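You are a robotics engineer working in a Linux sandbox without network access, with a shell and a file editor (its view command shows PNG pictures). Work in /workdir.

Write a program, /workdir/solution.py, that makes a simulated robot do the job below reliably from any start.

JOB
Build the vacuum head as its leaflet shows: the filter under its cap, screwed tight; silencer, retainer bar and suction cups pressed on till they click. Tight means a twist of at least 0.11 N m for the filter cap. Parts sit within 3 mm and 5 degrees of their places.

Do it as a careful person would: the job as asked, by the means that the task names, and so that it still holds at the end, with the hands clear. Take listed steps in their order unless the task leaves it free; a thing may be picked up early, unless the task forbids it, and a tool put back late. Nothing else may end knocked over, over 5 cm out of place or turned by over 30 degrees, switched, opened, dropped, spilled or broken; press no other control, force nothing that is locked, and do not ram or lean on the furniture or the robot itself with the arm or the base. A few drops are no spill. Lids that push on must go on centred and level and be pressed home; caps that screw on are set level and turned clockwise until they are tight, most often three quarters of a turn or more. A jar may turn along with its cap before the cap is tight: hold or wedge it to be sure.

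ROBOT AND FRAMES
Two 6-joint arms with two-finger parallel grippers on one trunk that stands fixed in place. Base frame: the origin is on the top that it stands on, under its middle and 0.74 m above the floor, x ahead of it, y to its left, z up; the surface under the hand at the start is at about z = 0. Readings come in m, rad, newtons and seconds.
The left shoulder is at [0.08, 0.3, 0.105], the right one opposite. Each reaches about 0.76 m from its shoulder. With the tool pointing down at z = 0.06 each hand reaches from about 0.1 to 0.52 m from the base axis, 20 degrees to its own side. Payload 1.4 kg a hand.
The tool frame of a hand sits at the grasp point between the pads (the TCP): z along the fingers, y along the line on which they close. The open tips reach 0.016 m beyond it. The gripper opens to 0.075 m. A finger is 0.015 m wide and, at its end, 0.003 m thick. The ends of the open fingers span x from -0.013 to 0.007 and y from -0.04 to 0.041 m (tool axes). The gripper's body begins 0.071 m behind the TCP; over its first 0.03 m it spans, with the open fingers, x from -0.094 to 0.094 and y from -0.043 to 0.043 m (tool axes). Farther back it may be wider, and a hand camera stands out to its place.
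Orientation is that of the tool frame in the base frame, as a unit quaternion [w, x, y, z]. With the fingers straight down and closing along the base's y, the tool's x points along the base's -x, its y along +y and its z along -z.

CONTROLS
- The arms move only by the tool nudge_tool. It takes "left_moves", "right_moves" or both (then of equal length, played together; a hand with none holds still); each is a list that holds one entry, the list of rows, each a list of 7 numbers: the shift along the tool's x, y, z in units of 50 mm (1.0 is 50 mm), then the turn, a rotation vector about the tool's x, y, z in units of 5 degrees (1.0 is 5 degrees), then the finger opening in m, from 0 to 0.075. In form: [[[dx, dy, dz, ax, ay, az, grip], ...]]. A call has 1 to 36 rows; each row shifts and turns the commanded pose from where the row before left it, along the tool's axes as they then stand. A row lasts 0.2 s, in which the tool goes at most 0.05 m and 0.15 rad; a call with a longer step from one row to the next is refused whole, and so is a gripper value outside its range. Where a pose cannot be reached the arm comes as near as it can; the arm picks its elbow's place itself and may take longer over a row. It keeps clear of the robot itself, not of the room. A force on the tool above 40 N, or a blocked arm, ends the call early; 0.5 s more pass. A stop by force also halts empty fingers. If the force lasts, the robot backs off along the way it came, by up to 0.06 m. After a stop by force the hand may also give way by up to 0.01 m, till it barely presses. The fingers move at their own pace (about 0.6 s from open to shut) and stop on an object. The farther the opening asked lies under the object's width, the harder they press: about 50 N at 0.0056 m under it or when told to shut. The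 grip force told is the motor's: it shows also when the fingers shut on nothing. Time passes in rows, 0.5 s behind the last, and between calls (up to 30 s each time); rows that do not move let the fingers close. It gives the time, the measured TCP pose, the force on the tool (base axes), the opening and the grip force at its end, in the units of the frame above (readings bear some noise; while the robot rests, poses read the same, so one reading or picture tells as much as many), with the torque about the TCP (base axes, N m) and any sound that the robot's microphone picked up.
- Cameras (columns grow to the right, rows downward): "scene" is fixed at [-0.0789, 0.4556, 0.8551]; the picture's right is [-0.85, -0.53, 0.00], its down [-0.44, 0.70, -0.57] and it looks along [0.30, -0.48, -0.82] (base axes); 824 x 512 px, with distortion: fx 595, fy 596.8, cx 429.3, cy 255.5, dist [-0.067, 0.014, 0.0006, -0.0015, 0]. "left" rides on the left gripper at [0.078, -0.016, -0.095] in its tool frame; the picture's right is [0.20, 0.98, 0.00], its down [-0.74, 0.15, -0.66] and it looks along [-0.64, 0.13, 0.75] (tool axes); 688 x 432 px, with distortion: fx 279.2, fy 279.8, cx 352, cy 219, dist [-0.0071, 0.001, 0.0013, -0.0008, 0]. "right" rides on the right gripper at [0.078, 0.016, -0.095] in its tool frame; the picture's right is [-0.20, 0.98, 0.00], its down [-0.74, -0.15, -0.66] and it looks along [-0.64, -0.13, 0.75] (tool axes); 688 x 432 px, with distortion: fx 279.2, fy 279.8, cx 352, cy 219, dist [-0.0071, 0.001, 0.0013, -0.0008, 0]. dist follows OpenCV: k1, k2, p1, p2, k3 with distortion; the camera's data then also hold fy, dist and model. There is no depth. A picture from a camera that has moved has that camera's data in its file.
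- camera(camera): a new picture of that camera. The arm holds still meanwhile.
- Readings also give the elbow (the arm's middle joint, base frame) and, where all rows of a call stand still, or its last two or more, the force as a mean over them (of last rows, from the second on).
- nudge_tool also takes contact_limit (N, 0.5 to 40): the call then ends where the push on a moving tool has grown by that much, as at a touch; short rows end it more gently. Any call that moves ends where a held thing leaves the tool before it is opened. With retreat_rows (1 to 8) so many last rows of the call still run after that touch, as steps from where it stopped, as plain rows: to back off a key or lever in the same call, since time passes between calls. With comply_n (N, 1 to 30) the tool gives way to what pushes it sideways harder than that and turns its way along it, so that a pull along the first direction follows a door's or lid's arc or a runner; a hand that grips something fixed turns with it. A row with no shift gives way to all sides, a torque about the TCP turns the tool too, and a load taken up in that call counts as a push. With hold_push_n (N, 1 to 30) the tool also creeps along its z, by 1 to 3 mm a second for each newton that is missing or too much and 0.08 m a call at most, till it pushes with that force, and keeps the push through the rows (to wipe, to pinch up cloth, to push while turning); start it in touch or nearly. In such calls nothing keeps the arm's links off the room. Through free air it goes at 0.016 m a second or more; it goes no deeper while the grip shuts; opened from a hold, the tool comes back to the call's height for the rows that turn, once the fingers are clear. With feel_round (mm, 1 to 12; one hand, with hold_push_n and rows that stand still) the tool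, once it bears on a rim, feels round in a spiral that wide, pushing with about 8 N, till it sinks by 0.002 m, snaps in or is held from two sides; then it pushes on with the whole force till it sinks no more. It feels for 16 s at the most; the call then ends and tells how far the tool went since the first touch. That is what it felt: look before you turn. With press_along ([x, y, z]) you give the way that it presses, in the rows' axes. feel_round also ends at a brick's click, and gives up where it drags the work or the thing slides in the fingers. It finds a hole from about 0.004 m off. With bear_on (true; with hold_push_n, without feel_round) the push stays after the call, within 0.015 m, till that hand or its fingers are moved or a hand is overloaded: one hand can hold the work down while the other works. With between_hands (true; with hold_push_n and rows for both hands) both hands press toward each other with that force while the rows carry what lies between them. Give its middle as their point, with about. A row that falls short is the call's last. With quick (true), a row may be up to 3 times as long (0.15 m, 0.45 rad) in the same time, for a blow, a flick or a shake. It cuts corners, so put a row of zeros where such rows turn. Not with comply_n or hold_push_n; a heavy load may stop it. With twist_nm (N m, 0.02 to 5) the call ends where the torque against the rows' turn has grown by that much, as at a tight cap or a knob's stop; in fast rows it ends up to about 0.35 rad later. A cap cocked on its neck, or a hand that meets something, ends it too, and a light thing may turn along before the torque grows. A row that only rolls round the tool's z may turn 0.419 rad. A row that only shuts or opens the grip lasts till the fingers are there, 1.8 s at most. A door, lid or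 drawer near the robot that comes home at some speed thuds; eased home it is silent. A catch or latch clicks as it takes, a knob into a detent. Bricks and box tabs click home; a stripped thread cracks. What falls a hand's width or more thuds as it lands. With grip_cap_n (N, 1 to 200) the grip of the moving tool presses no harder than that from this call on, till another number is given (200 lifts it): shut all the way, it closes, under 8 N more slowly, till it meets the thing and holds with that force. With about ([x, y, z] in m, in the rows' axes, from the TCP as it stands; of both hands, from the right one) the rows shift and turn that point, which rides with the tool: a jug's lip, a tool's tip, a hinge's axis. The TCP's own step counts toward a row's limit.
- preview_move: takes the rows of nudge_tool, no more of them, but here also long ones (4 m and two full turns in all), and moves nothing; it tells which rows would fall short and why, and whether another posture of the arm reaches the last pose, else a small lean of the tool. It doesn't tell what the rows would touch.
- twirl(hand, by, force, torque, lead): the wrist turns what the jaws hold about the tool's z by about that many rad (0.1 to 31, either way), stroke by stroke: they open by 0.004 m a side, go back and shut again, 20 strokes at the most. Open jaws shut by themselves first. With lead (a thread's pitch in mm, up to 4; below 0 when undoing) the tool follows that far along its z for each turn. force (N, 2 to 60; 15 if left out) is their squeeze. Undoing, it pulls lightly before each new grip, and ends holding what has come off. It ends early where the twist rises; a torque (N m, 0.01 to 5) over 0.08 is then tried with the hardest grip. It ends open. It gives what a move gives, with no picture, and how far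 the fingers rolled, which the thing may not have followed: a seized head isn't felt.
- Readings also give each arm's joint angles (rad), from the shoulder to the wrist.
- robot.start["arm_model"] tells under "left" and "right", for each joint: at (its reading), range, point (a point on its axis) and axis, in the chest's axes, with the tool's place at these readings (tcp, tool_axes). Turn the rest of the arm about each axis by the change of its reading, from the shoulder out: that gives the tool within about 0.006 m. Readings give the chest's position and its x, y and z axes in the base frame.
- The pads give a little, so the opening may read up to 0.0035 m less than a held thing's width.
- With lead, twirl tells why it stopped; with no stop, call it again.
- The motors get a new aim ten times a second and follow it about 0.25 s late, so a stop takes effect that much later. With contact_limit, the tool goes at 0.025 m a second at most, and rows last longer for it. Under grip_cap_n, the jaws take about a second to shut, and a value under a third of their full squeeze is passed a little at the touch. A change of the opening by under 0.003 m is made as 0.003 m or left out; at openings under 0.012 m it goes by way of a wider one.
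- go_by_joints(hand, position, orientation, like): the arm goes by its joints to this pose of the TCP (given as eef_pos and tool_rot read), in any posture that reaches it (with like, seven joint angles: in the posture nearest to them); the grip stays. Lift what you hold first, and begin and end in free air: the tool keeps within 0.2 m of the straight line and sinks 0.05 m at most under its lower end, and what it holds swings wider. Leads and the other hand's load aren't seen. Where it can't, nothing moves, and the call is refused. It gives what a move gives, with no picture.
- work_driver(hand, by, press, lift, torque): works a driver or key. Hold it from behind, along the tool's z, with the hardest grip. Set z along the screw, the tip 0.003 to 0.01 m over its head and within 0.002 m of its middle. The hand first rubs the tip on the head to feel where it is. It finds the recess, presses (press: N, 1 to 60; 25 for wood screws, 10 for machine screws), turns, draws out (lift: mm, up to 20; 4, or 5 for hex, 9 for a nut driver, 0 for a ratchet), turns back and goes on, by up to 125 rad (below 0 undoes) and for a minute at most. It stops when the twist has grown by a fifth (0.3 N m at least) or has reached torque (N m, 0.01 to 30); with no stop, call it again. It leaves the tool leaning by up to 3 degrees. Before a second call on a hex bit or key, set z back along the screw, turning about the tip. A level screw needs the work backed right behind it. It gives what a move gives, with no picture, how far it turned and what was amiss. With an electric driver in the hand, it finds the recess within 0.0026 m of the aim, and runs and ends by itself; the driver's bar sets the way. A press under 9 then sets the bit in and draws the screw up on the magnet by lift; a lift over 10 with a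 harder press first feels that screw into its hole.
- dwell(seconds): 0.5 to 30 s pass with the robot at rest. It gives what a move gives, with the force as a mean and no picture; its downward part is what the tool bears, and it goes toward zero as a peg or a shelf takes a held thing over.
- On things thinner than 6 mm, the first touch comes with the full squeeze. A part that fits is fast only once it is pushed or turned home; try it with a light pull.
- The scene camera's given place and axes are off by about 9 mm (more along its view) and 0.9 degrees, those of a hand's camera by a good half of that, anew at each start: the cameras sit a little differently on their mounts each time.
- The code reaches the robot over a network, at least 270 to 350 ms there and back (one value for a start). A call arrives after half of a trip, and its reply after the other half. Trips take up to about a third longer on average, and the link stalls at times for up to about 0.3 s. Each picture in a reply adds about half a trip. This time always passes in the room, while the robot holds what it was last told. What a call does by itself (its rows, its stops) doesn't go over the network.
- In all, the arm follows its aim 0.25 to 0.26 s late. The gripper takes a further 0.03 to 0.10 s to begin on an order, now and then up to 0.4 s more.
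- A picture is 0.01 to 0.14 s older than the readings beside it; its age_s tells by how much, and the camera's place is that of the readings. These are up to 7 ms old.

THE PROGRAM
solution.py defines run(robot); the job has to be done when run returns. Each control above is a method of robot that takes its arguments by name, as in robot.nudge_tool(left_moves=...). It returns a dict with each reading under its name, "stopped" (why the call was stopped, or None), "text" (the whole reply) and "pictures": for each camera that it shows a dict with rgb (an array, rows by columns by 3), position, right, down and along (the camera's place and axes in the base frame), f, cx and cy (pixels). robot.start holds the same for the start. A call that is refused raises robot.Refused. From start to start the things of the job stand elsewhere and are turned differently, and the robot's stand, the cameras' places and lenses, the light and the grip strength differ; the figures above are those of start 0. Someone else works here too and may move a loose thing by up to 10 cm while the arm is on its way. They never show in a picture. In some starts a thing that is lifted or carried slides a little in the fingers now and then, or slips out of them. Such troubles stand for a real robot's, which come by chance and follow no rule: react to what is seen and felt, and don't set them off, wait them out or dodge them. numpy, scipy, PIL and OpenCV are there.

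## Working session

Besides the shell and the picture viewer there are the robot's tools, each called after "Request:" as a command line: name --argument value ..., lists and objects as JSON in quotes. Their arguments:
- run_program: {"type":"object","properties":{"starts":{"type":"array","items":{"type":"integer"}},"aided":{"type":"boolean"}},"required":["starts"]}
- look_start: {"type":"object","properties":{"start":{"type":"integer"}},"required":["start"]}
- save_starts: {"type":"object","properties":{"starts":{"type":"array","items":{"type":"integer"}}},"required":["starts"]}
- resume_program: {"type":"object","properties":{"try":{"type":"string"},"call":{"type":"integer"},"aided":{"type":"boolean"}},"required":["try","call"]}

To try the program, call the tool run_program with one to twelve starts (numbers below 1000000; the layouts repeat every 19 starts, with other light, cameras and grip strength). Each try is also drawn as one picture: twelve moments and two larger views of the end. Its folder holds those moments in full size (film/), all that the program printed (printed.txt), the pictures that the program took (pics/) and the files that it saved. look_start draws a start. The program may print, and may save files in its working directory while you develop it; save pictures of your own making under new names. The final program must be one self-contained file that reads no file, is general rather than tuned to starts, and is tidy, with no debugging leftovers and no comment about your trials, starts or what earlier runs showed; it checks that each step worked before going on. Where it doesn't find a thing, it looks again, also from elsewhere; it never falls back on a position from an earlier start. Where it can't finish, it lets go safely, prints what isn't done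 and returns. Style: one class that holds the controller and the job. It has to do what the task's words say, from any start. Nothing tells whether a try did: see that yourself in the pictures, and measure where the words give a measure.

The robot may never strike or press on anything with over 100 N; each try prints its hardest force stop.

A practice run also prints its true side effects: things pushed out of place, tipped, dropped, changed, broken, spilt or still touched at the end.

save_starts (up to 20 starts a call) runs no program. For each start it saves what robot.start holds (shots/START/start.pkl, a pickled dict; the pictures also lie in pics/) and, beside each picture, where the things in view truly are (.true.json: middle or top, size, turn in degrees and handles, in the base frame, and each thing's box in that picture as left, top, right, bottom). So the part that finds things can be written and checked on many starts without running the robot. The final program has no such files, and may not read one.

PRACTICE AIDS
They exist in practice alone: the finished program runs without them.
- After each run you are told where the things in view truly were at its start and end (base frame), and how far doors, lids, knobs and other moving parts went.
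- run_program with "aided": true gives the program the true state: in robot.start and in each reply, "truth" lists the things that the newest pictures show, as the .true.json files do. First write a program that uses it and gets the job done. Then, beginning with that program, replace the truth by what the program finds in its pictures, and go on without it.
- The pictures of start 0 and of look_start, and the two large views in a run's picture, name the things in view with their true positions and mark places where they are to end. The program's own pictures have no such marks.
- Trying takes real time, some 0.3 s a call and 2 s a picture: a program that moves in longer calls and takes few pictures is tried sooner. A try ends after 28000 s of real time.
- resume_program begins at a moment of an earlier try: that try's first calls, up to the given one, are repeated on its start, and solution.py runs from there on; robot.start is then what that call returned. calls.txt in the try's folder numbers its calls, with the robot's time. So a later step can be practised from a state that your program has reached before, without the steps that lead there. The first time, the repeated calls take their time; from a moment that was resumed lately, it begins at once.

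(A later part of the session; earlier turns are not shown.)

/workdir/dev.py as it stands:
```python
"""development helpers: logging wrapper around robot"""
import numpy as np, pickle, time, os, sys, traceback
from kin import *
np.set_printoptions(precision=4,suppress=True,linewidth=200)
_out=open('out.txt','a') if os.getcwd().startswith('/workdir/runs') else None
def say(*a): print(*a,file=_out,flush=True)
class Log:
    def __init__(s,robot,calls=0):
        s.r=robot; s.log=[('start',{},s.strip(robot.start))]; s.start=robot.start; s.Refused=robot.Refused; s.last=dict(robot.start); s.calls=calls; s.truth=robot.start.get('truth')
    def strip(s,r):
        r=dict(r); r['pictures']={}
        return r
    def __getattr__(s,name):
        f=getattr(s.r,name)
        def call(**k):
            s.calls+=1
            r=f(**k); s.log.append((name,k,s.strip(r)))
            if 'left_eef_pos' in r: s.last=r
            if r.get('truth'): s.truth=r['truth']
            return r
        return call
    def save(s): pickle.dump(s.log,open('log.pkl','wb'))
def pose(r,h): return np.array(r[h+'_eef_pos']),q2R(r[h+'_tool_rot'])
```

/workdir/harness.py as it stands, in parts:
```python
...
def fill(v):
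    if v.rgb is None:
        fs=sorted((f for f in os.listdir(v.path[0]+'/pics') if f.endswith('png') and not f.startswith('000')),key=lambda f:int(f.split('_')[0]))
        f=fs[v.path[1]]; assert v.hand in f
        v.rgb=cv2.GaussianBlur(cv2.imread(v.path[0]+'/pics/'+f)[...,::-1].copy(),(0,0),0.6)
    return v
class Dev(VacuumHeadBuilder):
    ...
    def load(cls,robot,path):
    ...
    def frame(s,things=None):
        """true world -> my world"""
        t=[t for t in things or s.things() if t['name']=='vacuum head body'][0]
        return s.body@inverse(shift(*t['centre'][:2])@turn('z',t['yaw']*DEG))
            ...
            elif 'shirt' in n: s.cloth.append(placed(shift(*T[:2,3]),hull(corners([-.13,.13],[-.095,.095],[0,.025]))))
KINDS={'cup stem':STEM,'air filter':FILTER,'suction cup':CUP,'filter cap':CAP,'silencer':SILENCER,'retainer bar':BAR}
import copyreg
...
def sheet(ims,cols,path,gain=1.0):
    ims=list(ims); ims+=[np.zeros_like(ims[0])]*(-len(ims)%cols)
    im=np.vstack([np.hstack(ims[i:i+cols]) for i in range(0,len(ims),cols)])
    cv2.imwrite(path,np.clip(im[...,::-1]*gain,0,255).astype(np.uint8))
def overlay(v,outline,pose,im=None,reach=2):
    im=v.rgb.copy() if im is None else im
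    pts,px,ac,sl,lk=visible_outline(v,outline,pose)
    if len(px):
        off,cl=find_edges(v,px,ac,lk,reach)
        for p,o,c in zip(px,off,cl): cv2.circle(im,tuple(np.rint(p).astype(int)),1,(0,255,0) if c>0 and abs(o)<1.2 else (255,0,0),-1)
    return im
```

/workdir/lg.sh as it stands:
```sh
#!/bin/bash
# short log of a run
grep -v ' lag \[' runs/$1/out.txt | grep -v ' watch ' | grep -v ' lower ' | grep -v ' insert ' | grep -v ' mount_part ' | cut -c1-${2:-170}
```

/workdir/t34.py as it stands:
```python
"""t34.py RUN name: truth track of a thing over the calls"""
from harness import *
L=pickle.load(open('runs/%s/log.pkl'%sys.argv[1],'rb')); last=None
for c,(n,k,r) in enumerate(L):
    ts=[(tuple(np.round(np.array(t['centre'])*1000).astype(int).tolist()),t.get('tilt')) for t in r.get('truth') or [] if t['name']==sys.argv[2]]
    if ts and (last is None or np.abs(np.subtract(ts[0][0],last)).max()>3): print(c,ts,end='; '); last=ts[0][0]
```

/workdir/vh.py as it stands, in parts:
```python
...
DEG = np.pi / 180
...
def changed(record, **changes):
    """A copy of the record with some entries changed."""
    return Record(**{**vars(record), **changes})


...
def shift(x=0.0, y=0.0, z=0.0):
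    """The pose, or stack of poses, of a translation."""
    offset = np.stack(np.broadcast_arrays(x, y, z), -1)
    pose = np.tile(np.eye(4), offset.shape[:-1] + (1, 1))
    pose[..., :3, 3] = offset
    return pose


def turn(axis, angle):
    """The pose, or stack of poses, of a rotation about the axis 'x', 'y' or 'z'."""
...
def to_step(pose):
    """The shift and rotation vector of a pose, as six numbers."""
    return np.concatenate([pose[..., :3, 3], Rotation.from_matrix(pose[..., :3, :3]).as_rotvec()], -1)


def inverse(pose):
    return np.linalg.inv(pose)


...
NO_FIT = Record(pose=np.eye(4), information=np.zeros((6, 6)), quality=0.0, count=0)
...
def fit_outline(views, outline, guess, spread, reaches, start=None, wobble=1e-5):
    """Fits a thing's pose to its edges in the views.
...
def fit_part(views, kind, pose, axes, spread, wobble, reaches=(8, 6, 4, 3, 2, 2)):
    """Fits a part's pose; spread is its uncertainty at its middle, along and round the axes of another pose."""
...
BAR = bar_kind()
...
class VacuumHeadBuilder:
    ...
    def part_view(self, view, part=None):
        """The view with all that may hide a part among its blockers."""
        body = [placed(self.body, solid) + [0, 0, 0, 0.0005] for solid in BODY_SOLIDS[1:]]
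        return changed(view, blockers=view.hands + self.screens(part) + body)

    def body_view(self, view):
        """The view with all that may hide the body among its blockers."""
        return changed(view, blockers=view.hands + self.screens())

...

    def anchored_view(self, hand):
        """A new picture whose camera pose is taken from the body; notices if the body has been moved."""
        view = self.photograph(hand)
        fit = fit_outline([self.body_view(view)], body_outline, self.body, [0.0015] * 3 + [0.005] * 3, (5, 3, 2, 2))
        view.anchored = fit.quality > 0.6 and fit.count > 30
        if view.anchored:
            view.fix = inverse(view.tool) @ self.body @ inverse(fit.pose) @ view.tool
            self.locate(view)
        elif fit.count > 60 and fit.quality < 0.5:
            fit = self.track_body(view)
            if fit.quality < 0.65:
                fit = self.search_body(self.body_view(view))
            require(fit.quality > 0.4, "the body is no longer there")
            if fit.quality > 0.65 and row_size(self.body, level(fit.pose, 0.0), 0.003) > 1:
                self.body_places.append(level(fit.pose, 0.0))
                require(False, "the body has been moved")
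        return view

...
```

View /workdir/tmp/m.png

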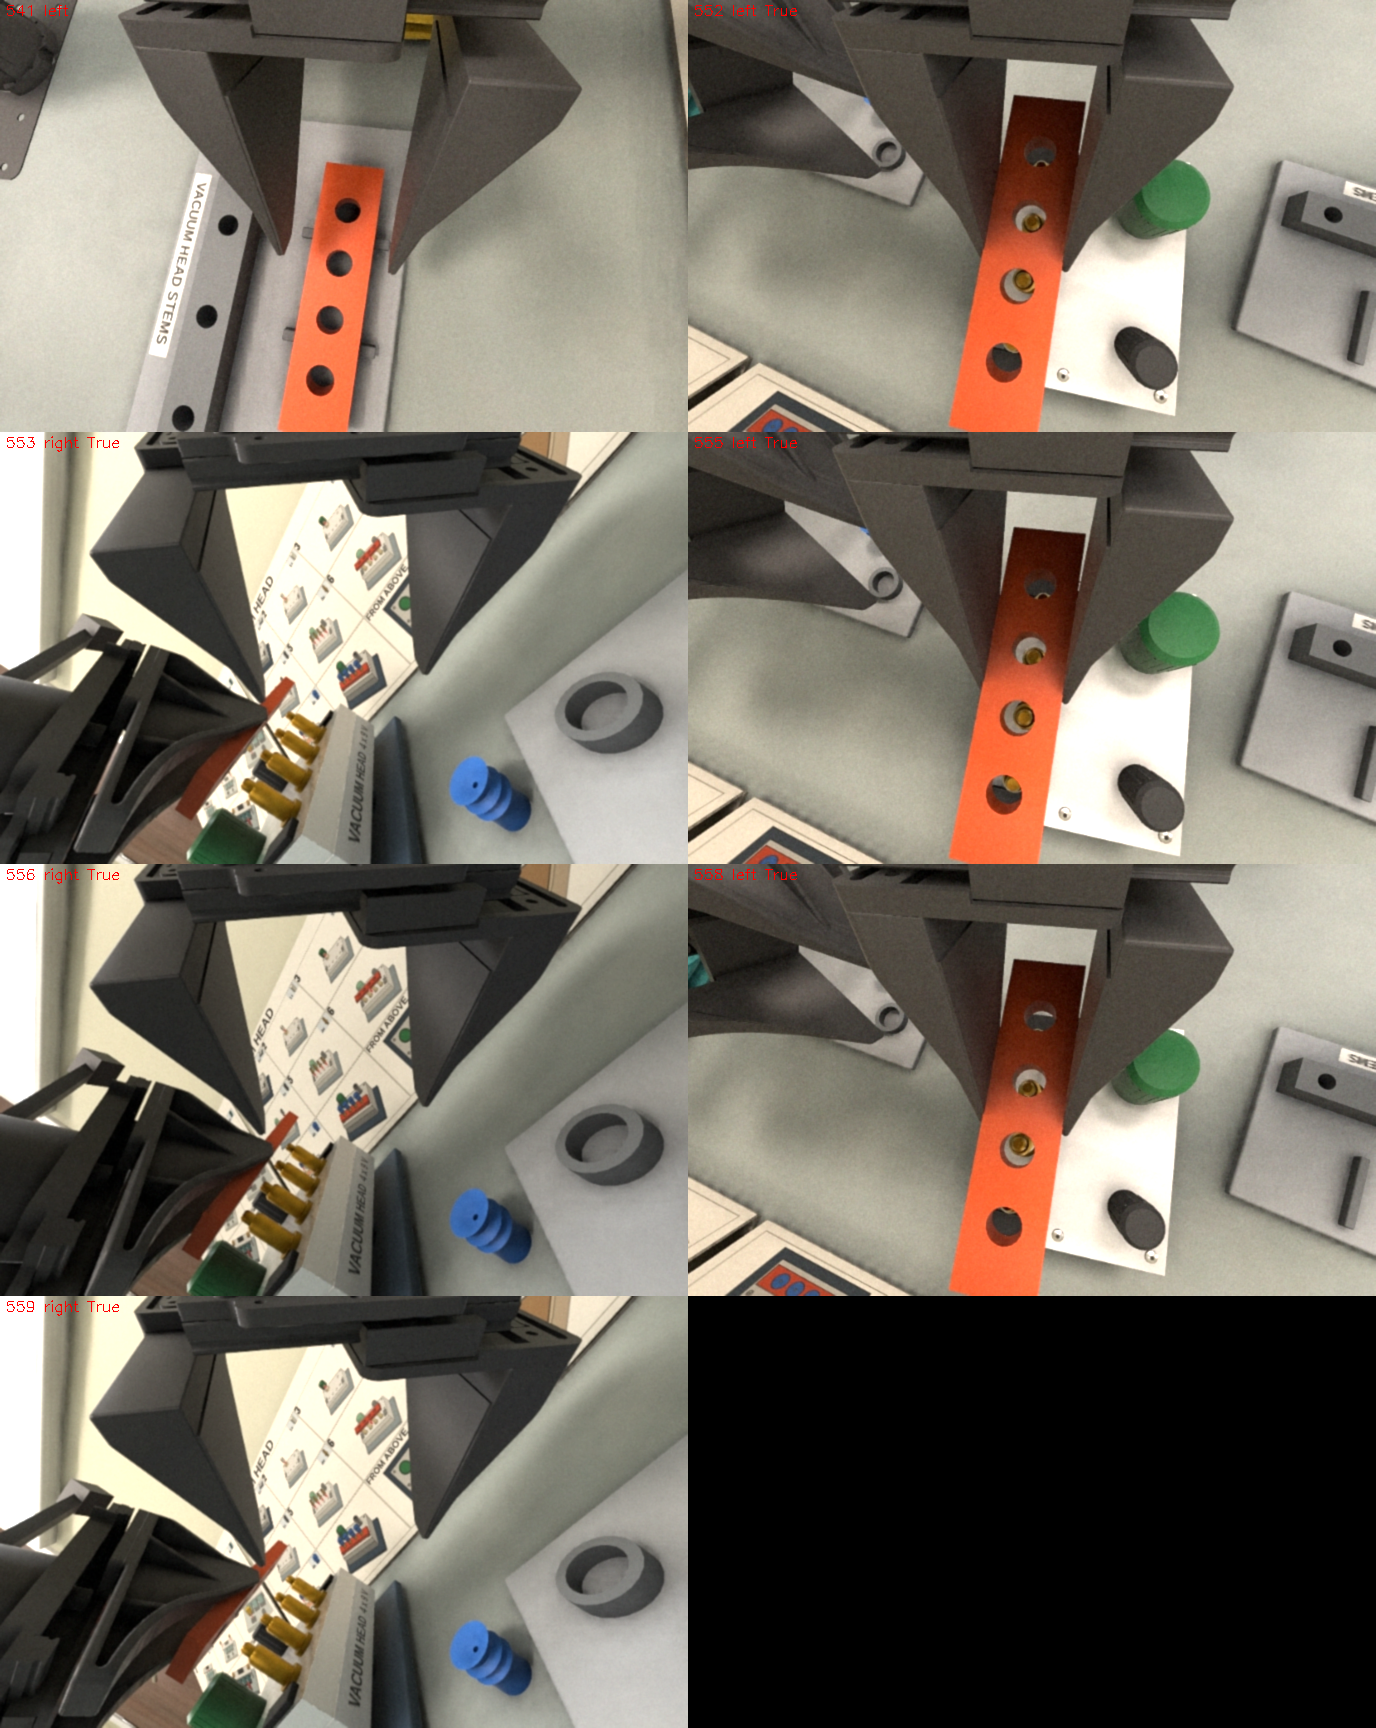

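```bash
cd /workdir; export OMP_NUM_THREADS=1 OPENBLAS_NUM_THREADS=1; sed -n '/^def overlay/,/^def sheet/p' harness.py; cat > t46.py <<'EOF'
from harness import *
b=Dev.load(None,'031_start14/s7'); e=Dev.load(None,'031_start14/end')
vs=[fill(v) for v in e.shots if v.call in (552,553)]
bar=[p for p in b.parts if p.kind is BAR][0]
for v in vs: print(v.hand,(to_step(v.fix)*[1000,1000,1000,57,57,57]).round(1))
T=[t for t in vs[0].truth if t['name']=='retainer bar'][0]; F=b.frame(vs[0].truth); P=F@shift(*T['centre'])@turn('z',T['yaw']*DEG)@shift(z=-0.0055)
bar.pose=P; ims=[]
for v in vs:
    w=b.part_view(v,bar); f=fit_part([w],BAR,P,P,[.002]*3+[.02]*3,0.0001); print(f.quality,f.count,(to_step(inverse(P)@f.pose)*[1000,1000,1000,57,57,57]).round(1))
    im=overlay(w,BAR.outline,P); w2=changed(b.body_view(v),rgb=im); im=overlay(w2,body_outline,b.body); ims.append(im[::-1,::-1].copy())
sheet([cv2.resize(i,None,fx=2,fy=2) for i in ims],1,'tmp/m.png',1.0)
EOF
python3 t46.py
```

```text
def overlay(v,outline,pose,im=None,reach=2):
    im=v.rgb.copy() if im is None else im
    pts,px,ac,sl,lk=visible_outline(v,outline,pose)
    if len(px):
        off,cl=find_edges(v,px,ac,lk,reach)
        for p,o,c in zip(px,off,cl): cv2.circle(im,tuple(np.rint(p).astype(int)),1,(0,255,0) if c>0 and abs(o)<1.2 else (255,0,0),-1)
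    return im
left [0.2 0.  0.  0.  0.  0. ]
right [ 0.7  0.5  0.8 -0.2 -0.2  0.2]
0.7283950617283951 81 [-1.1  0.4  1.1 -0.1  0.5 -0.3]
0.12280701754385964 57 [ 0.2 -0.8  3.3  0.1  0.8  0.2]
```

View /workdir/tmp/m.png

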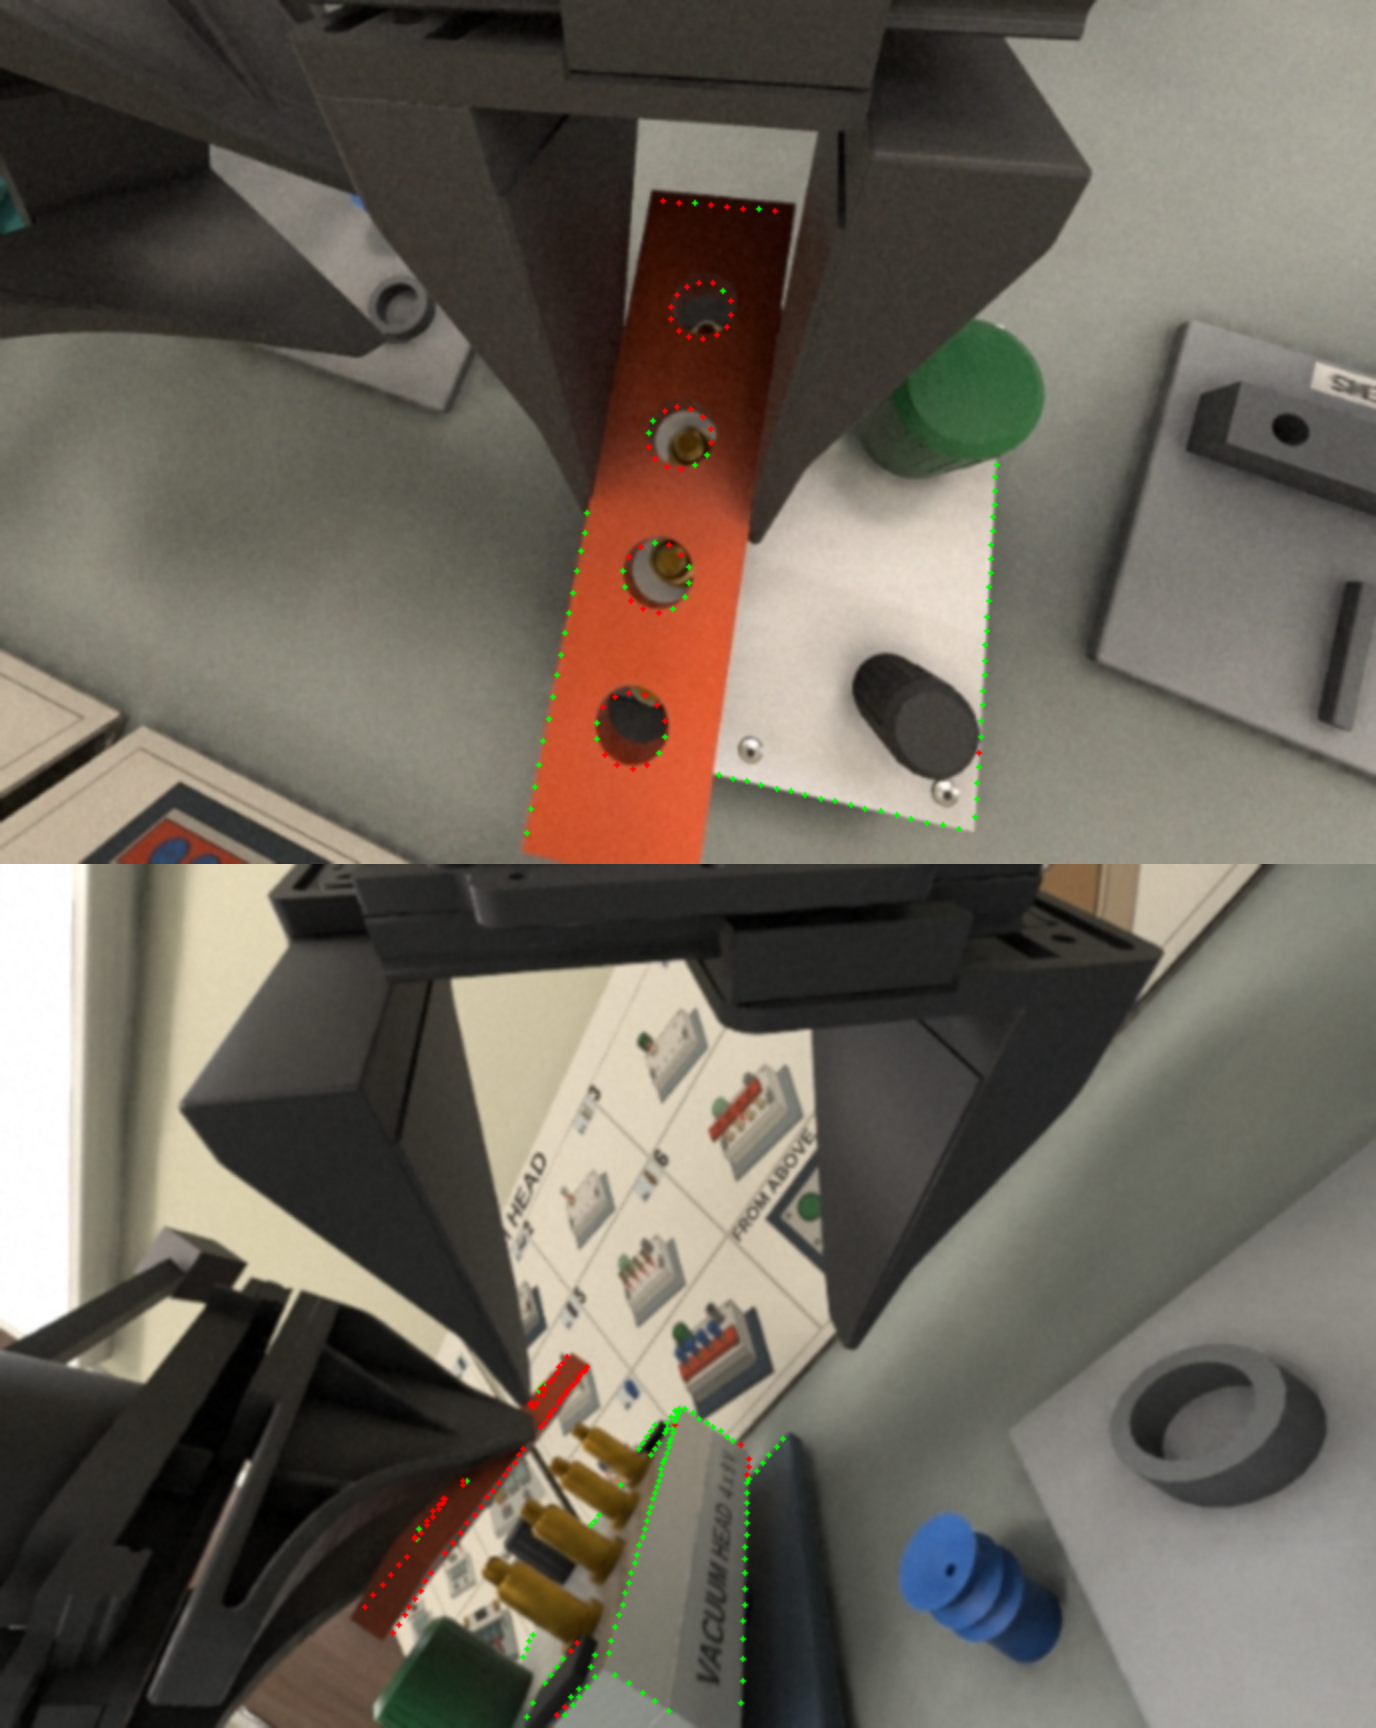

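```bash
cd /workdir; ./lg.sh 031_start15 170 | grep -v 'no travel' | head -90; export OMP_NUM_THREADS=1 OPENBLAS_NUM_THREADS=1; python3 t34.py 031_start15 'vacuum head body' | head -50
```

```text
=== step 0 filter call 2
  #2 t3 cpu1 survey
    #72 t101 cpu2 find_body L22
    map 2 4 bar cap cup cup cup cup tem tem tem tem cer ter
  #101 t170 cpu46 pick filter left T[ 0  1 34] 0.0180 0.0120
    SETBACK it is no longer there
  SETBACK it is no longer there
  #105 t203 cpu46 survey
    #172 t300 cpu47 find_body L21
    map 2 3 bar cap cup cup cup cup tem tem tem tem cer ter
  #172 t300 cpu76 pick filter left T[-1  0 34] 0.0180 0.0120
    take left True w 16.9 of 18.0 N 15.2 err [-0.7  0.5  1.6] tilt 1 h 42 q0.81/80
    held 2 [True, True] d [ 1.8 -0.2 -2.1] ang 1.7 q0.94/79 at [-33.6  31.7 106.9] true [-34.1  31.8 107. ] tilt 1
    lined 3 [True, True] q0.96/81 miss [ 0.5  0.1 -0.3] at [-35.9  30.6  97.7] true [-36.1  30.8  97. ] tilt 2
      -> 0.0004
  seat offset 0.0002 q ['q0.86/98', 'q0.61/110', 'q0.55/109'] true [-35.1  30.8  82. ] tilt 0
=== step 1 filter cap call 208
  #208 t387 cpu80 pick filter cap right T[  0 -10  28] 0.0332 0.0120
    take right True w 32.5 of 33.2 N 20.5 err [-0.3 -0.8 -1. ] tilt 15 h 36 q0.81/85
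    held 2 [False, True] d [-1.6  0.   0.1] ang 0.3 q0.29/134 at [-38.   32.5 123.7] true [-37.2  33.7 124. ] tilt 1
    held 2 [True, True] d [ 1.6 -0.1  0.9] ang 0.1 q0.33/143 at [-34.8  31.4 122.9] true [-35.1  31.8 123. ] tilt 1
    held 2 [False, True] d [-1.7  0.  -1.1] ang 0.1 q0.28/138 at [-35.5  31.3 126.8] true [-35.1  31.8 126. ] tilt 1
    lined 5 [False, True] q0.28/141 miss [ 0.   0.7 -1.5] at [-35.4  31.  122. ] true [-35.1  31.8 122. ] tilt 1
      -> 0.0065
    held 2 [True, True] d [ 1.6 -0.1  0.3] ang 3.4 q0.76/117 at [-35.2  31.4 122.1] true [-35.1  31.8 122. ] tilt 2
    held 2 [False, True] d [-1.3  0.2 -1.2] ang 0.3 q0.30/142 at [-37.5  29.4 122.1] true [-37.1  29.7 122. ] tilt 1
    SETBACK the body has been moved
  SETBACK the body has been moved
  #261 t478 cpu92 hand_over filter cap filter cap
    held 2 ['-', '-'] d [ 2.6  0.3 -0.7] ang 1.8 q0.88/148 at [-211.5 -152.7   94.5] true [-215.8 -153.6   94. ] tilt 130
    take left True w 32.1 of 33.2 N 19.7 err [-0.2  0.5 -0.3] tilt 37 h 116 q0.95/84
  #276 t519 cpu101 hand_over filter cap filter cap
    held 2 ['-', '-'] d [1.7 0.5 1.6] ang 0.6 q0.84/165 at [-82.5 -95.6 209.9] true [-86.7 -95.1 211. ] tilt 91
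    take right True w 32.5 of 33.2 N 19.5 err [-0.5 -1.4  0.5] tilt 92 h 208 q0.95/77
      -> False
    lined 1 [True] q1.00/53 miss [-0.3 -0.  -0.3] at [-35.9  31.3 123.2] true [-35.1  30.8 123. ] tilt 1
      -> 0.0067
    lined 4 [True] q1.00/53 miss [-0.5 -0.  -0.3] at [-35.7  31.8 123.2] true [-35.1  31.8 123. ] tilt 1
      -> 0.0066
    lined 3 [True] q1.00/53 miss [ 0.1  0.2 -0.6] at [-36.2  30.9 122.9] true [-36.1  30.8 123. ] tilt 1
      -> 0.0062
    lined 2 [True] q1.00/53 miss [-0.2 -0.1  1.1] at [-35.5  30.7 124.6] true [-35.1  30.8 125. ] tilt 1
      -> -0.0010
  seat offset 0.0049 q ['q0.96/172', 'q0.95/172', 'q0.94/172', 'q0.45/172', 'q0.40/171', 'q0.36/171', 'q0.28/171'] true [-36.1  30.8  90. ] tilt 0
  #370 t678 cpu110 screw_on filter cap
    #409 !! [] stopped in row 6 (left hand): the torque grew by the amount asked; the commanded pose is now the measured one
    #414 !! [] stopped in row 2 (left hand): the torque grew by the amount asked; the commanded pose is now the measured one
  seat offset 0.0010 q ['q0.98/167', 'q0.98/167', 'q0.99/167', 'q0.50/158', 'q0.46/155', 'q0.35/153', 'q0.28/150'] true [-37.1  30.7  86. ] tilt 0
=== step 2 silencer call 423
  #423 t838 cpu115 pick silencer right T[ 0  2 35] 0.0194 0.0120
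    take right True w 18.4 of 19.4 N 31.0 err [-1.  -0.1  0.5] tilt 13 h 43 q0.63/63
      -> False
    held 1 [True] d [ 2.5 -0.  -1.4] ang 4.0 q0.87/30 at [37.9 34.2 99.9] true [ 36.8  34.3 101. ] tilt 2
    SETBACK the body has been moved
  SETBACK the body has been moved
      -> False
    held 1 [True] d [ 3.8  0.7 -5.2] ang 5.4 q0.70/47 at [42.2 33.4 96.1] true [38.9 32.4 90. ] tilt 2
    lined 5 [True] q0.76/49 miss [ 1.5 -0.   3.2] at [39.8 29.5 94.7] true [36.  28.3 88. ] tilt 5
      -> 0.0064
    lined 5 [True] q0.78/49 miss [ 2.7 -0.5  3.7] at [40.2 29.1 95.1] true [37.  28.3 88. ] tilt 4
      #475 !! ['heard: snap'] None
      -> 0.0054
    held 1 [True] d [ 0.9  0.4 -2.4] ang 4.4 q0.83/53 at [43.7 32.5 86.5] true [38.9 31.4 77. ] tilt 0
    SETBACK it has shifted in the fingers
  SETBACK it has shifted in the fingers
  #477 t928 cpu121 hand_over silencer silencer
    held 2 ['-', '-'] d [-2.2 -0.2  3.1] ang 14.3 q0.61/112 at [-208.1  -83.5  123.7] true [ 21.1  26.8 124. ] tilt 23
    SETBACK it has slid in the fingers
  SETBACK it has slid in the fingers
#484 t946 cpu126 set_down silencer
  #488 !! [] stopped in row 3 (right hand): the force on the tool passed its limit at 40 N (the readings are from after the stop); the commanded pose is now the measured 
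  #491 !! ['heard: pop'] stopped in row 18 (right hand): the held thing left the tool; the commanded pose is now the measured one
  #491 LOST right
  SETBACK it slipped out of the fingers
  #492 t963 cpu127 survey
    #558 t1062 cpu128 find_body L20
    map 2 3 bar cup cup cup cup tem tem tem tem cer
  #558 t1062 cpu196 pick silencer right T[-1 -1 36] 0.0194 0.0120
    take right True w 18.8 of 19.4 N 31.3 err [ 0.5 -0.8  0.8] tilt 14 h 93 q1.00/65
    held 2 [True, False] d [-1.6 -0.  -0.3] ang 2.0 q0.76/84 at [41.  30.1 98.3] true [ 42.5  28.1 102. ] tilt 1
    lined 4 [True, False] q0.27/98 miss [0.2 0.4 0.7] at [40.2 30.7 92.1] true [41.1 27.9 96. ] tilt 3
      -> -0.0021
  #591 t1145 cpu202 push silencer
    #594 !! ['heard: snap'] None
  seat offset 0.0013 q ['q0.84/112', 'q0.85/110', 'q0.44/140'] true [41.5 30.1 81. ] tilt 3
=== step 3 stem call 599
  #599 t1155 cpu206 pick stem left T[-2  0 39] 0.0120 0.0120
    take left True w 10.8 of 12.0 N 31.2 err [-0.2 -0.7  0.4] tilt 16 h 39 q0.87/82
    SETBACK the body has been moved
  SETBACK the body has been moved
0 [((206, 128, 39), 0)]; 479 [((304, -108, 71), 23)]; 491 [((229, -88, 43), 3)]; 
```

```bash
cd /workdir; export OMP_NUM_THREADS=1 OPENBLAS_NUM_THREADS=1; cat > t47.py <<'EOF'
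"""t47.py RUN sK calls... : overlays of body (as anchored) in shots"""
from harness import *
b=Dev.load(None,sys.argv[1]+'/'+sys.argv[2]); e=Dev.load(None,sys.argv[1]+'/end'); ims=[]
for c in map(int,sys.argv[3:]):
    v=fill([v for v in e.shots if v.call>=c][0]); w=b.body_view(v)
    f=fit_outline([w], body_outline, b.body, [0.0015] * 3 + [0.005] * 3, (5, 3, 2, 2)) if b.body_places else NO_FIT
    im=overlay(w,body_outline,b.body)[::-1,::-1].copy(); cv2.putText(im,'%d %s %s q%.2f/%d'%(v.call,v.hand,getattr(v,'anchored',''),f.quality,f.count),(5,15),0,0.5,(255,0,0)); ims.append(im)
sheet(ims,2,'tmp/m.png',1.0)
EOF
python3 t47.py 031_start15 s1 105 224 226 228 258 260
```

```text
(no output)
```

View /workdir/tmp/m.png

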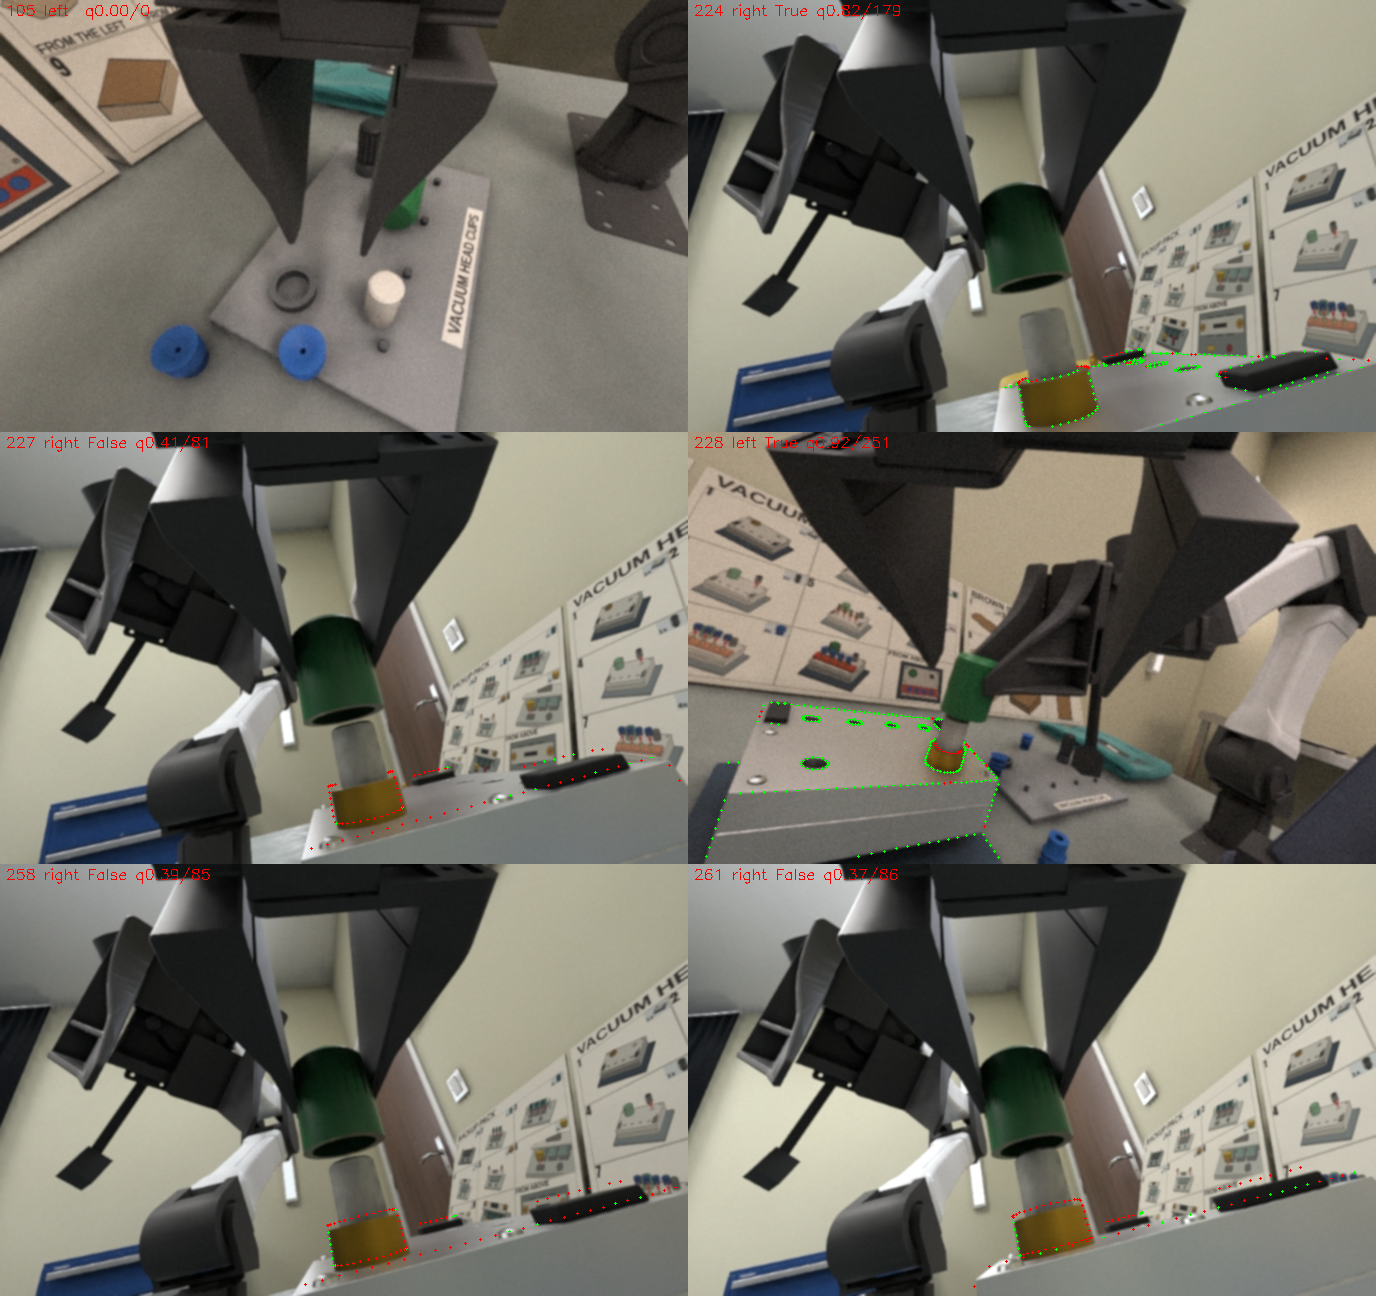

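```bash
cd /workdir; export OMP_NUM_THREADS=1 OPENBLAS_NUM_THREADS=1; sed -n '/=== step 2/,/#477/p' runs/031_start15/out.txt | grep -v ' lag ' | cut -c1-200 | head -40; echo; ./lg.sh 031_start18 170 | grep -v 'no travel' | sed -n '/=== step 1 /,/=== step 2/p' | head -50; ./lg.sh 031_start18 170 | sed -n '/=== step 10/,$p' | head -70;  python3 t34.py 031_start18 'vacuum head body' | head -50
```

```text
=== step 2 silencer call 423
#423 t838 cpu113 mount_part silencer
  #423 t838 cpu115 pick silencer right T[ 0  2 35] 0.0194 0.0120
    take right True w 18.4 of 19.4 N 31.0 err [-1.  -0.1  0.5] tilt 13 h 43 q0.63/63
  #433 t860 cpu115 insert silencer silencer T[164 167  89]
    #436 t869 cpu117 watch left silencer L3
      -> False
    held 1 [True] d [ 2.5 -0.  -1.4] ang 4.0 q0.87/30 at [37.9 34.2 99.9] true [ 36.8  34.3 101. ] tilt 2
    SETBACK the body has been moved
  SETBACK the body has been moved
#439 t873 cpu118 mount_part silencer
  #439 t873 cpu118 insert silencer silencer T[167 169  88]
    #442 t877 cpu118 watch left silencer L3
      -> False
    held 1 [True] d [ 3.8  0.7 -5.2] ang 5.4 q0.70/47 at [42.2 33.4 96.1] true [38.9 32.4 90. ] tilt 2
    lined 5 [True] q0.76/49 miss [ 1.5 -0.   3.2] at [39.8 29.5 94.7] true [36.  28.3 88. ] tilt 5
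    #453 t893 cpu120 lower right 0.0167
      -> 0.0064
    lined 5 [True] q0.78/49 miss [ 2.7 -0.5  3.7] at [40.2 29.1 95.1] true [37.  28.3 88. ] tilt 4
    #470 t918 cpu120 lower right 0.0172
      #475 !! ['heard: snap'] None
      -> 0.0054
    held 1 [True] d [ 0.9  0.4 -2.4] ang 4.4 q0.83/53 at [43.7 32.5 86.5] true [38.9 31.4 77. ] tilt 0
    SETBACK it has shifted in the fingers
  SETBACK it has shifted in the fingers
#477 t928 cpu121 mount_part silencer

=== step 1 filter cap call 149
  #149 t278 cpu54 pick filter cap right T[ 4  7 20] 0.0410 0.0120
    #157 !! [] stopped in row 5 (right hand): the force on the tool changed by as much as was asked; the commanded pose now lies on the row's line, as far along as the to
    take right False w 52.5 of 41.0 N 0.1 err [ -1.2   1.8 -42.1] tilt 15 h 25 q0.96/81
    SETBACK the fingers did not get hold of it
  SETBACK the fingers did not get hold of it
  #159 t301 cpu54 survey
    #231 t406 cpu55 find_body L22
    map 2 2 bar cap cup cup cup cup tem tem tem tem cer
  #231 t406 cpu78 pick filter cap right T[ 0 10 11] 0.0332 0.0120
    #237 !! [] stopped in row 5 (right hand): the force on the tool changed by as much as was asked; the commanded pose now lies on the row's line, as far along as the to
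    take right False w 45.0 of 33.2 N 0.1 err [ -0.   -0.9 -45.7] tilt 0 h 29 q0.86/85
    SETBACK the fingers did not get hold of it
  SETBACK the fingers did not get hold of it
  #239 t446 cpu79 survey
    #311 t551 cpu80 find_body L22
    map 2 2 bar cap cup cup cup cup tem tem tem tem cer
  #311 t551 cpu113 pick filter cap right T[ 2  9 22] 0.0332 0.0120
    #317 !! [] stopped in row 2 (right hand): the force on the tool changed by as much as was asked; the commanded pose now lies on the row's line, as far along as the to
    take right False w 45.6 of 33.2 N 0.1 err [  0.4  -0.8 -58.1] tilt 32 h 27 q0.89/82
    SETBACK the fingers did not get hold of it
  SETBACK the fingers did not get hold of it
  #319 t594 cpu113 survey
    #385 t696 cpu114 find_body L20
    map 2 2 bar cap cup cup cup cup tem tem tem tem cer
  #385 t696 cpu147 pick filter cap right T[ 0 10 24] 0.0332 0.0120
    take right True w 32.4 of 33.2 N 22.2 err [-0.1  0.  -0.8] tilt 16 h 28 q0.93/86
    held 2 [True, True] d [ 3.9  0.2 -0.5] ang 0.6 q0.70/123 at [-34.9  31.7 125.8] true [-35.4  31.6 126. ] tilt 0
    lined 2 [True, True] q0.78/125 miss [0.4 0.4 1.9] at [-36.5  30.5 125.4] true [-36.5  30.7 125. ] tilt 1
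      -> -0.0006
  seat offset 0.0046 q ['q0.69/156', 'q0.88/151', 'q0.45/153', 'q0.39/158', 'q0.31/159', 'q0.26/157', 'q0.26/152'] true [-36.4  31.7  90. ] tilt 0
  #422 t788 cpu153 screw_on filter cap
    #461 !! [] stopped in row 18 (left hand): the torque grew by the amount asked; the commanded pose is now the measured one
    #466 !! [] stopped in row 3 (left hand): the torque grew by the amount asked; the commanded pose is now the measured one
  seat offset 0.0005 q ['q0.90/138', 'q0.93/138', 'q0.64/137', 'q0.35/123', 'q0.34/116', 'q0.30/114', 'q0.21/111'] true [-36.4  31.7  86. ] tilt 0
=== step 2 silencer call 475
=== step 10 suction cup call 985
  #985 t1760 cpu233 pick suction cup left T[-1  2 23] 0.0208 0.0120
    take left True w 14.4 of 20.8 N 14.2 err [ 0.2 -0.6 -0.8] tilt 30 h 33 q0.98/61
    #995 no travel left T[153  44 138]
    #995 no travel left T[153  44 138]
    SETBACK the way is blocked
  SETBACK the way is blocked
    #995 no travel left T[153  44 138]
    lined 1 [True, True] q0.89/66 miss [ 0.2 -0.1 -0.1] at [ 13.8 -30.9 118.9] true [ 13.3 -30.9 119. ] tilt 0
      -> 0.0012
  #1007 t1816 cpu247 push suction cup
    #1012 !! ['heard: snap'] None
  seat offset -0.0001 q ['q0.90/113', 'q0.28/115'] true [ 13.3 -30.9 107. ] tilt 2
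=== step 11 suction cup call 1017
  #1017 t1830 cpu250 pick suction cup right T[ 0 -1 28] 0.0208 0.0120
    take right True w 14.4 of 20.8 N 14.9 err [ 0.7  0.4 -0.2] tilt 1 h 29 q0.98/41
  #1027 t1856 cpu251 hand_over suction cup suction cup
    held 2 ['-', '-'] d [1.5 0.7 0.2] ang 0.2 q0.75/57 at [-73.7 -29.5 210.8] true [-74.2 -30.2 211. ] tilt 96
    take left True w 15.6 of 16.2 N 14.7 err [-0.3 -1.1 -0.6] tilt 78 h 214 q0.85/34
  #1039 t1880 cpu253 hand_over suction cup suction cup
    held 2 ['-', '-'] d [-1.3 -0.1  1. ] ang 0.2 q0.11/112 at [-152.8  -64.2  153.4] true [-151.9  -64.   153. ] tilt 137
    take right True w 18.3 of 20.8 N 14.4 err [ 0.5 -0.1 -0.2] tilt 77 h 156 q0.96/50
    lined 5 [False, False] q0.76/66 miss [ 0.7  0.4 -0.7] at [ 41.3 -31.4 118.3] true [ 43.7 -29.5 118. ] tilt 1
      -> 0.0021
  #1081 t1963 cpu258 push suction cup
    #1086 !! ["right hand out of reach, approached as far as the arm can: row 2 (row 2: the arm would meet the robot's body; short by 0.004 m and 0.017 rad)"] None
    #1087 !! ["right hand out of reach, approached as far as the arm can: row 1 (row 1: the arm would meet the robot's body; short by 0.013 m and 0.052 rad)"] None
  #1090 !! ["right hand out of reach, approached as far as the arm can: row 2 (row 2: the arm would meet the robot's body; short by 0.01 m and 0.0 rad)"] None
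  SETBACK the body is no longer there
  seat offset None q ['q0.06/104', 'q0.05/117'] true [ 13.3 -30.9 107. ] tilt 2
  SETBACK the body has been moved
  seat offset None q ['q0.12/143', 'q0.08/143'] true [ 14.2 -31.6 107. ] tilt 2
  seat offset None q ['q0.08/120', 'q0.07/120'] true [ 14.2 -31.6 107. ] tilt 2
  SETBACK it is not in its place
  #1107 t2004 cpu263 survey
    #1179 t2112 cpu264 find_body L22
    map 2 2
  #1179 t2112 cpu329 survey
    #1191 no travel left T[310   3 169]
    #1191 no travel left T[310   3 154]
    #1191 no travel left T[310   3 139]
    #1277 no travel right T[ 299 -535  149]
    #1277 no travel right T[ 299 -535  134]
    #1283 no travel right T[213 -27 168]
    #1286 t2318 cpu332 find_body L33
    map 2 2 cup
  #1286 t2318 cpu393 make_room suction cup
    SETBACK no hand can get at it
  SETBACK no hand can get at it
  #1286 t2318 cpu393 survey
    #1358 t2456 cpu394 find_body L22
    map 2 2 cup
  #1358 t2456 cpu440 make_room suction cup
    SETBACK no hand can get at it
  SETBACK no hand can get at it
  #1358 t2456 cpu440 survey
    #1418 no travel right T[ 301 -276  167]
    #1418 no travel right T[ 301 -276  152]
    #1418 no travel right T[ 301 -276  137]
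    #1427 t2589 cpu441 find_body L21
    map 2 2
  #1427 t2589 cpu506 survey
    #1480 no travel left T[210  37 171]
    #1480 no travel left T[210  37 156]
    #1480 no travel left T[210  37 141]
    #1526 no travel right T[ 310 -538  154]
    #1533 no travel right T[210 -37 171]
    #1533 no travel right T[210 -37 156]
    #1533 no travel right T[210 -37 141]
    #1533 t2796 cpu507 find_body L32
0 [((172, 10, 39), 0)]; 
```

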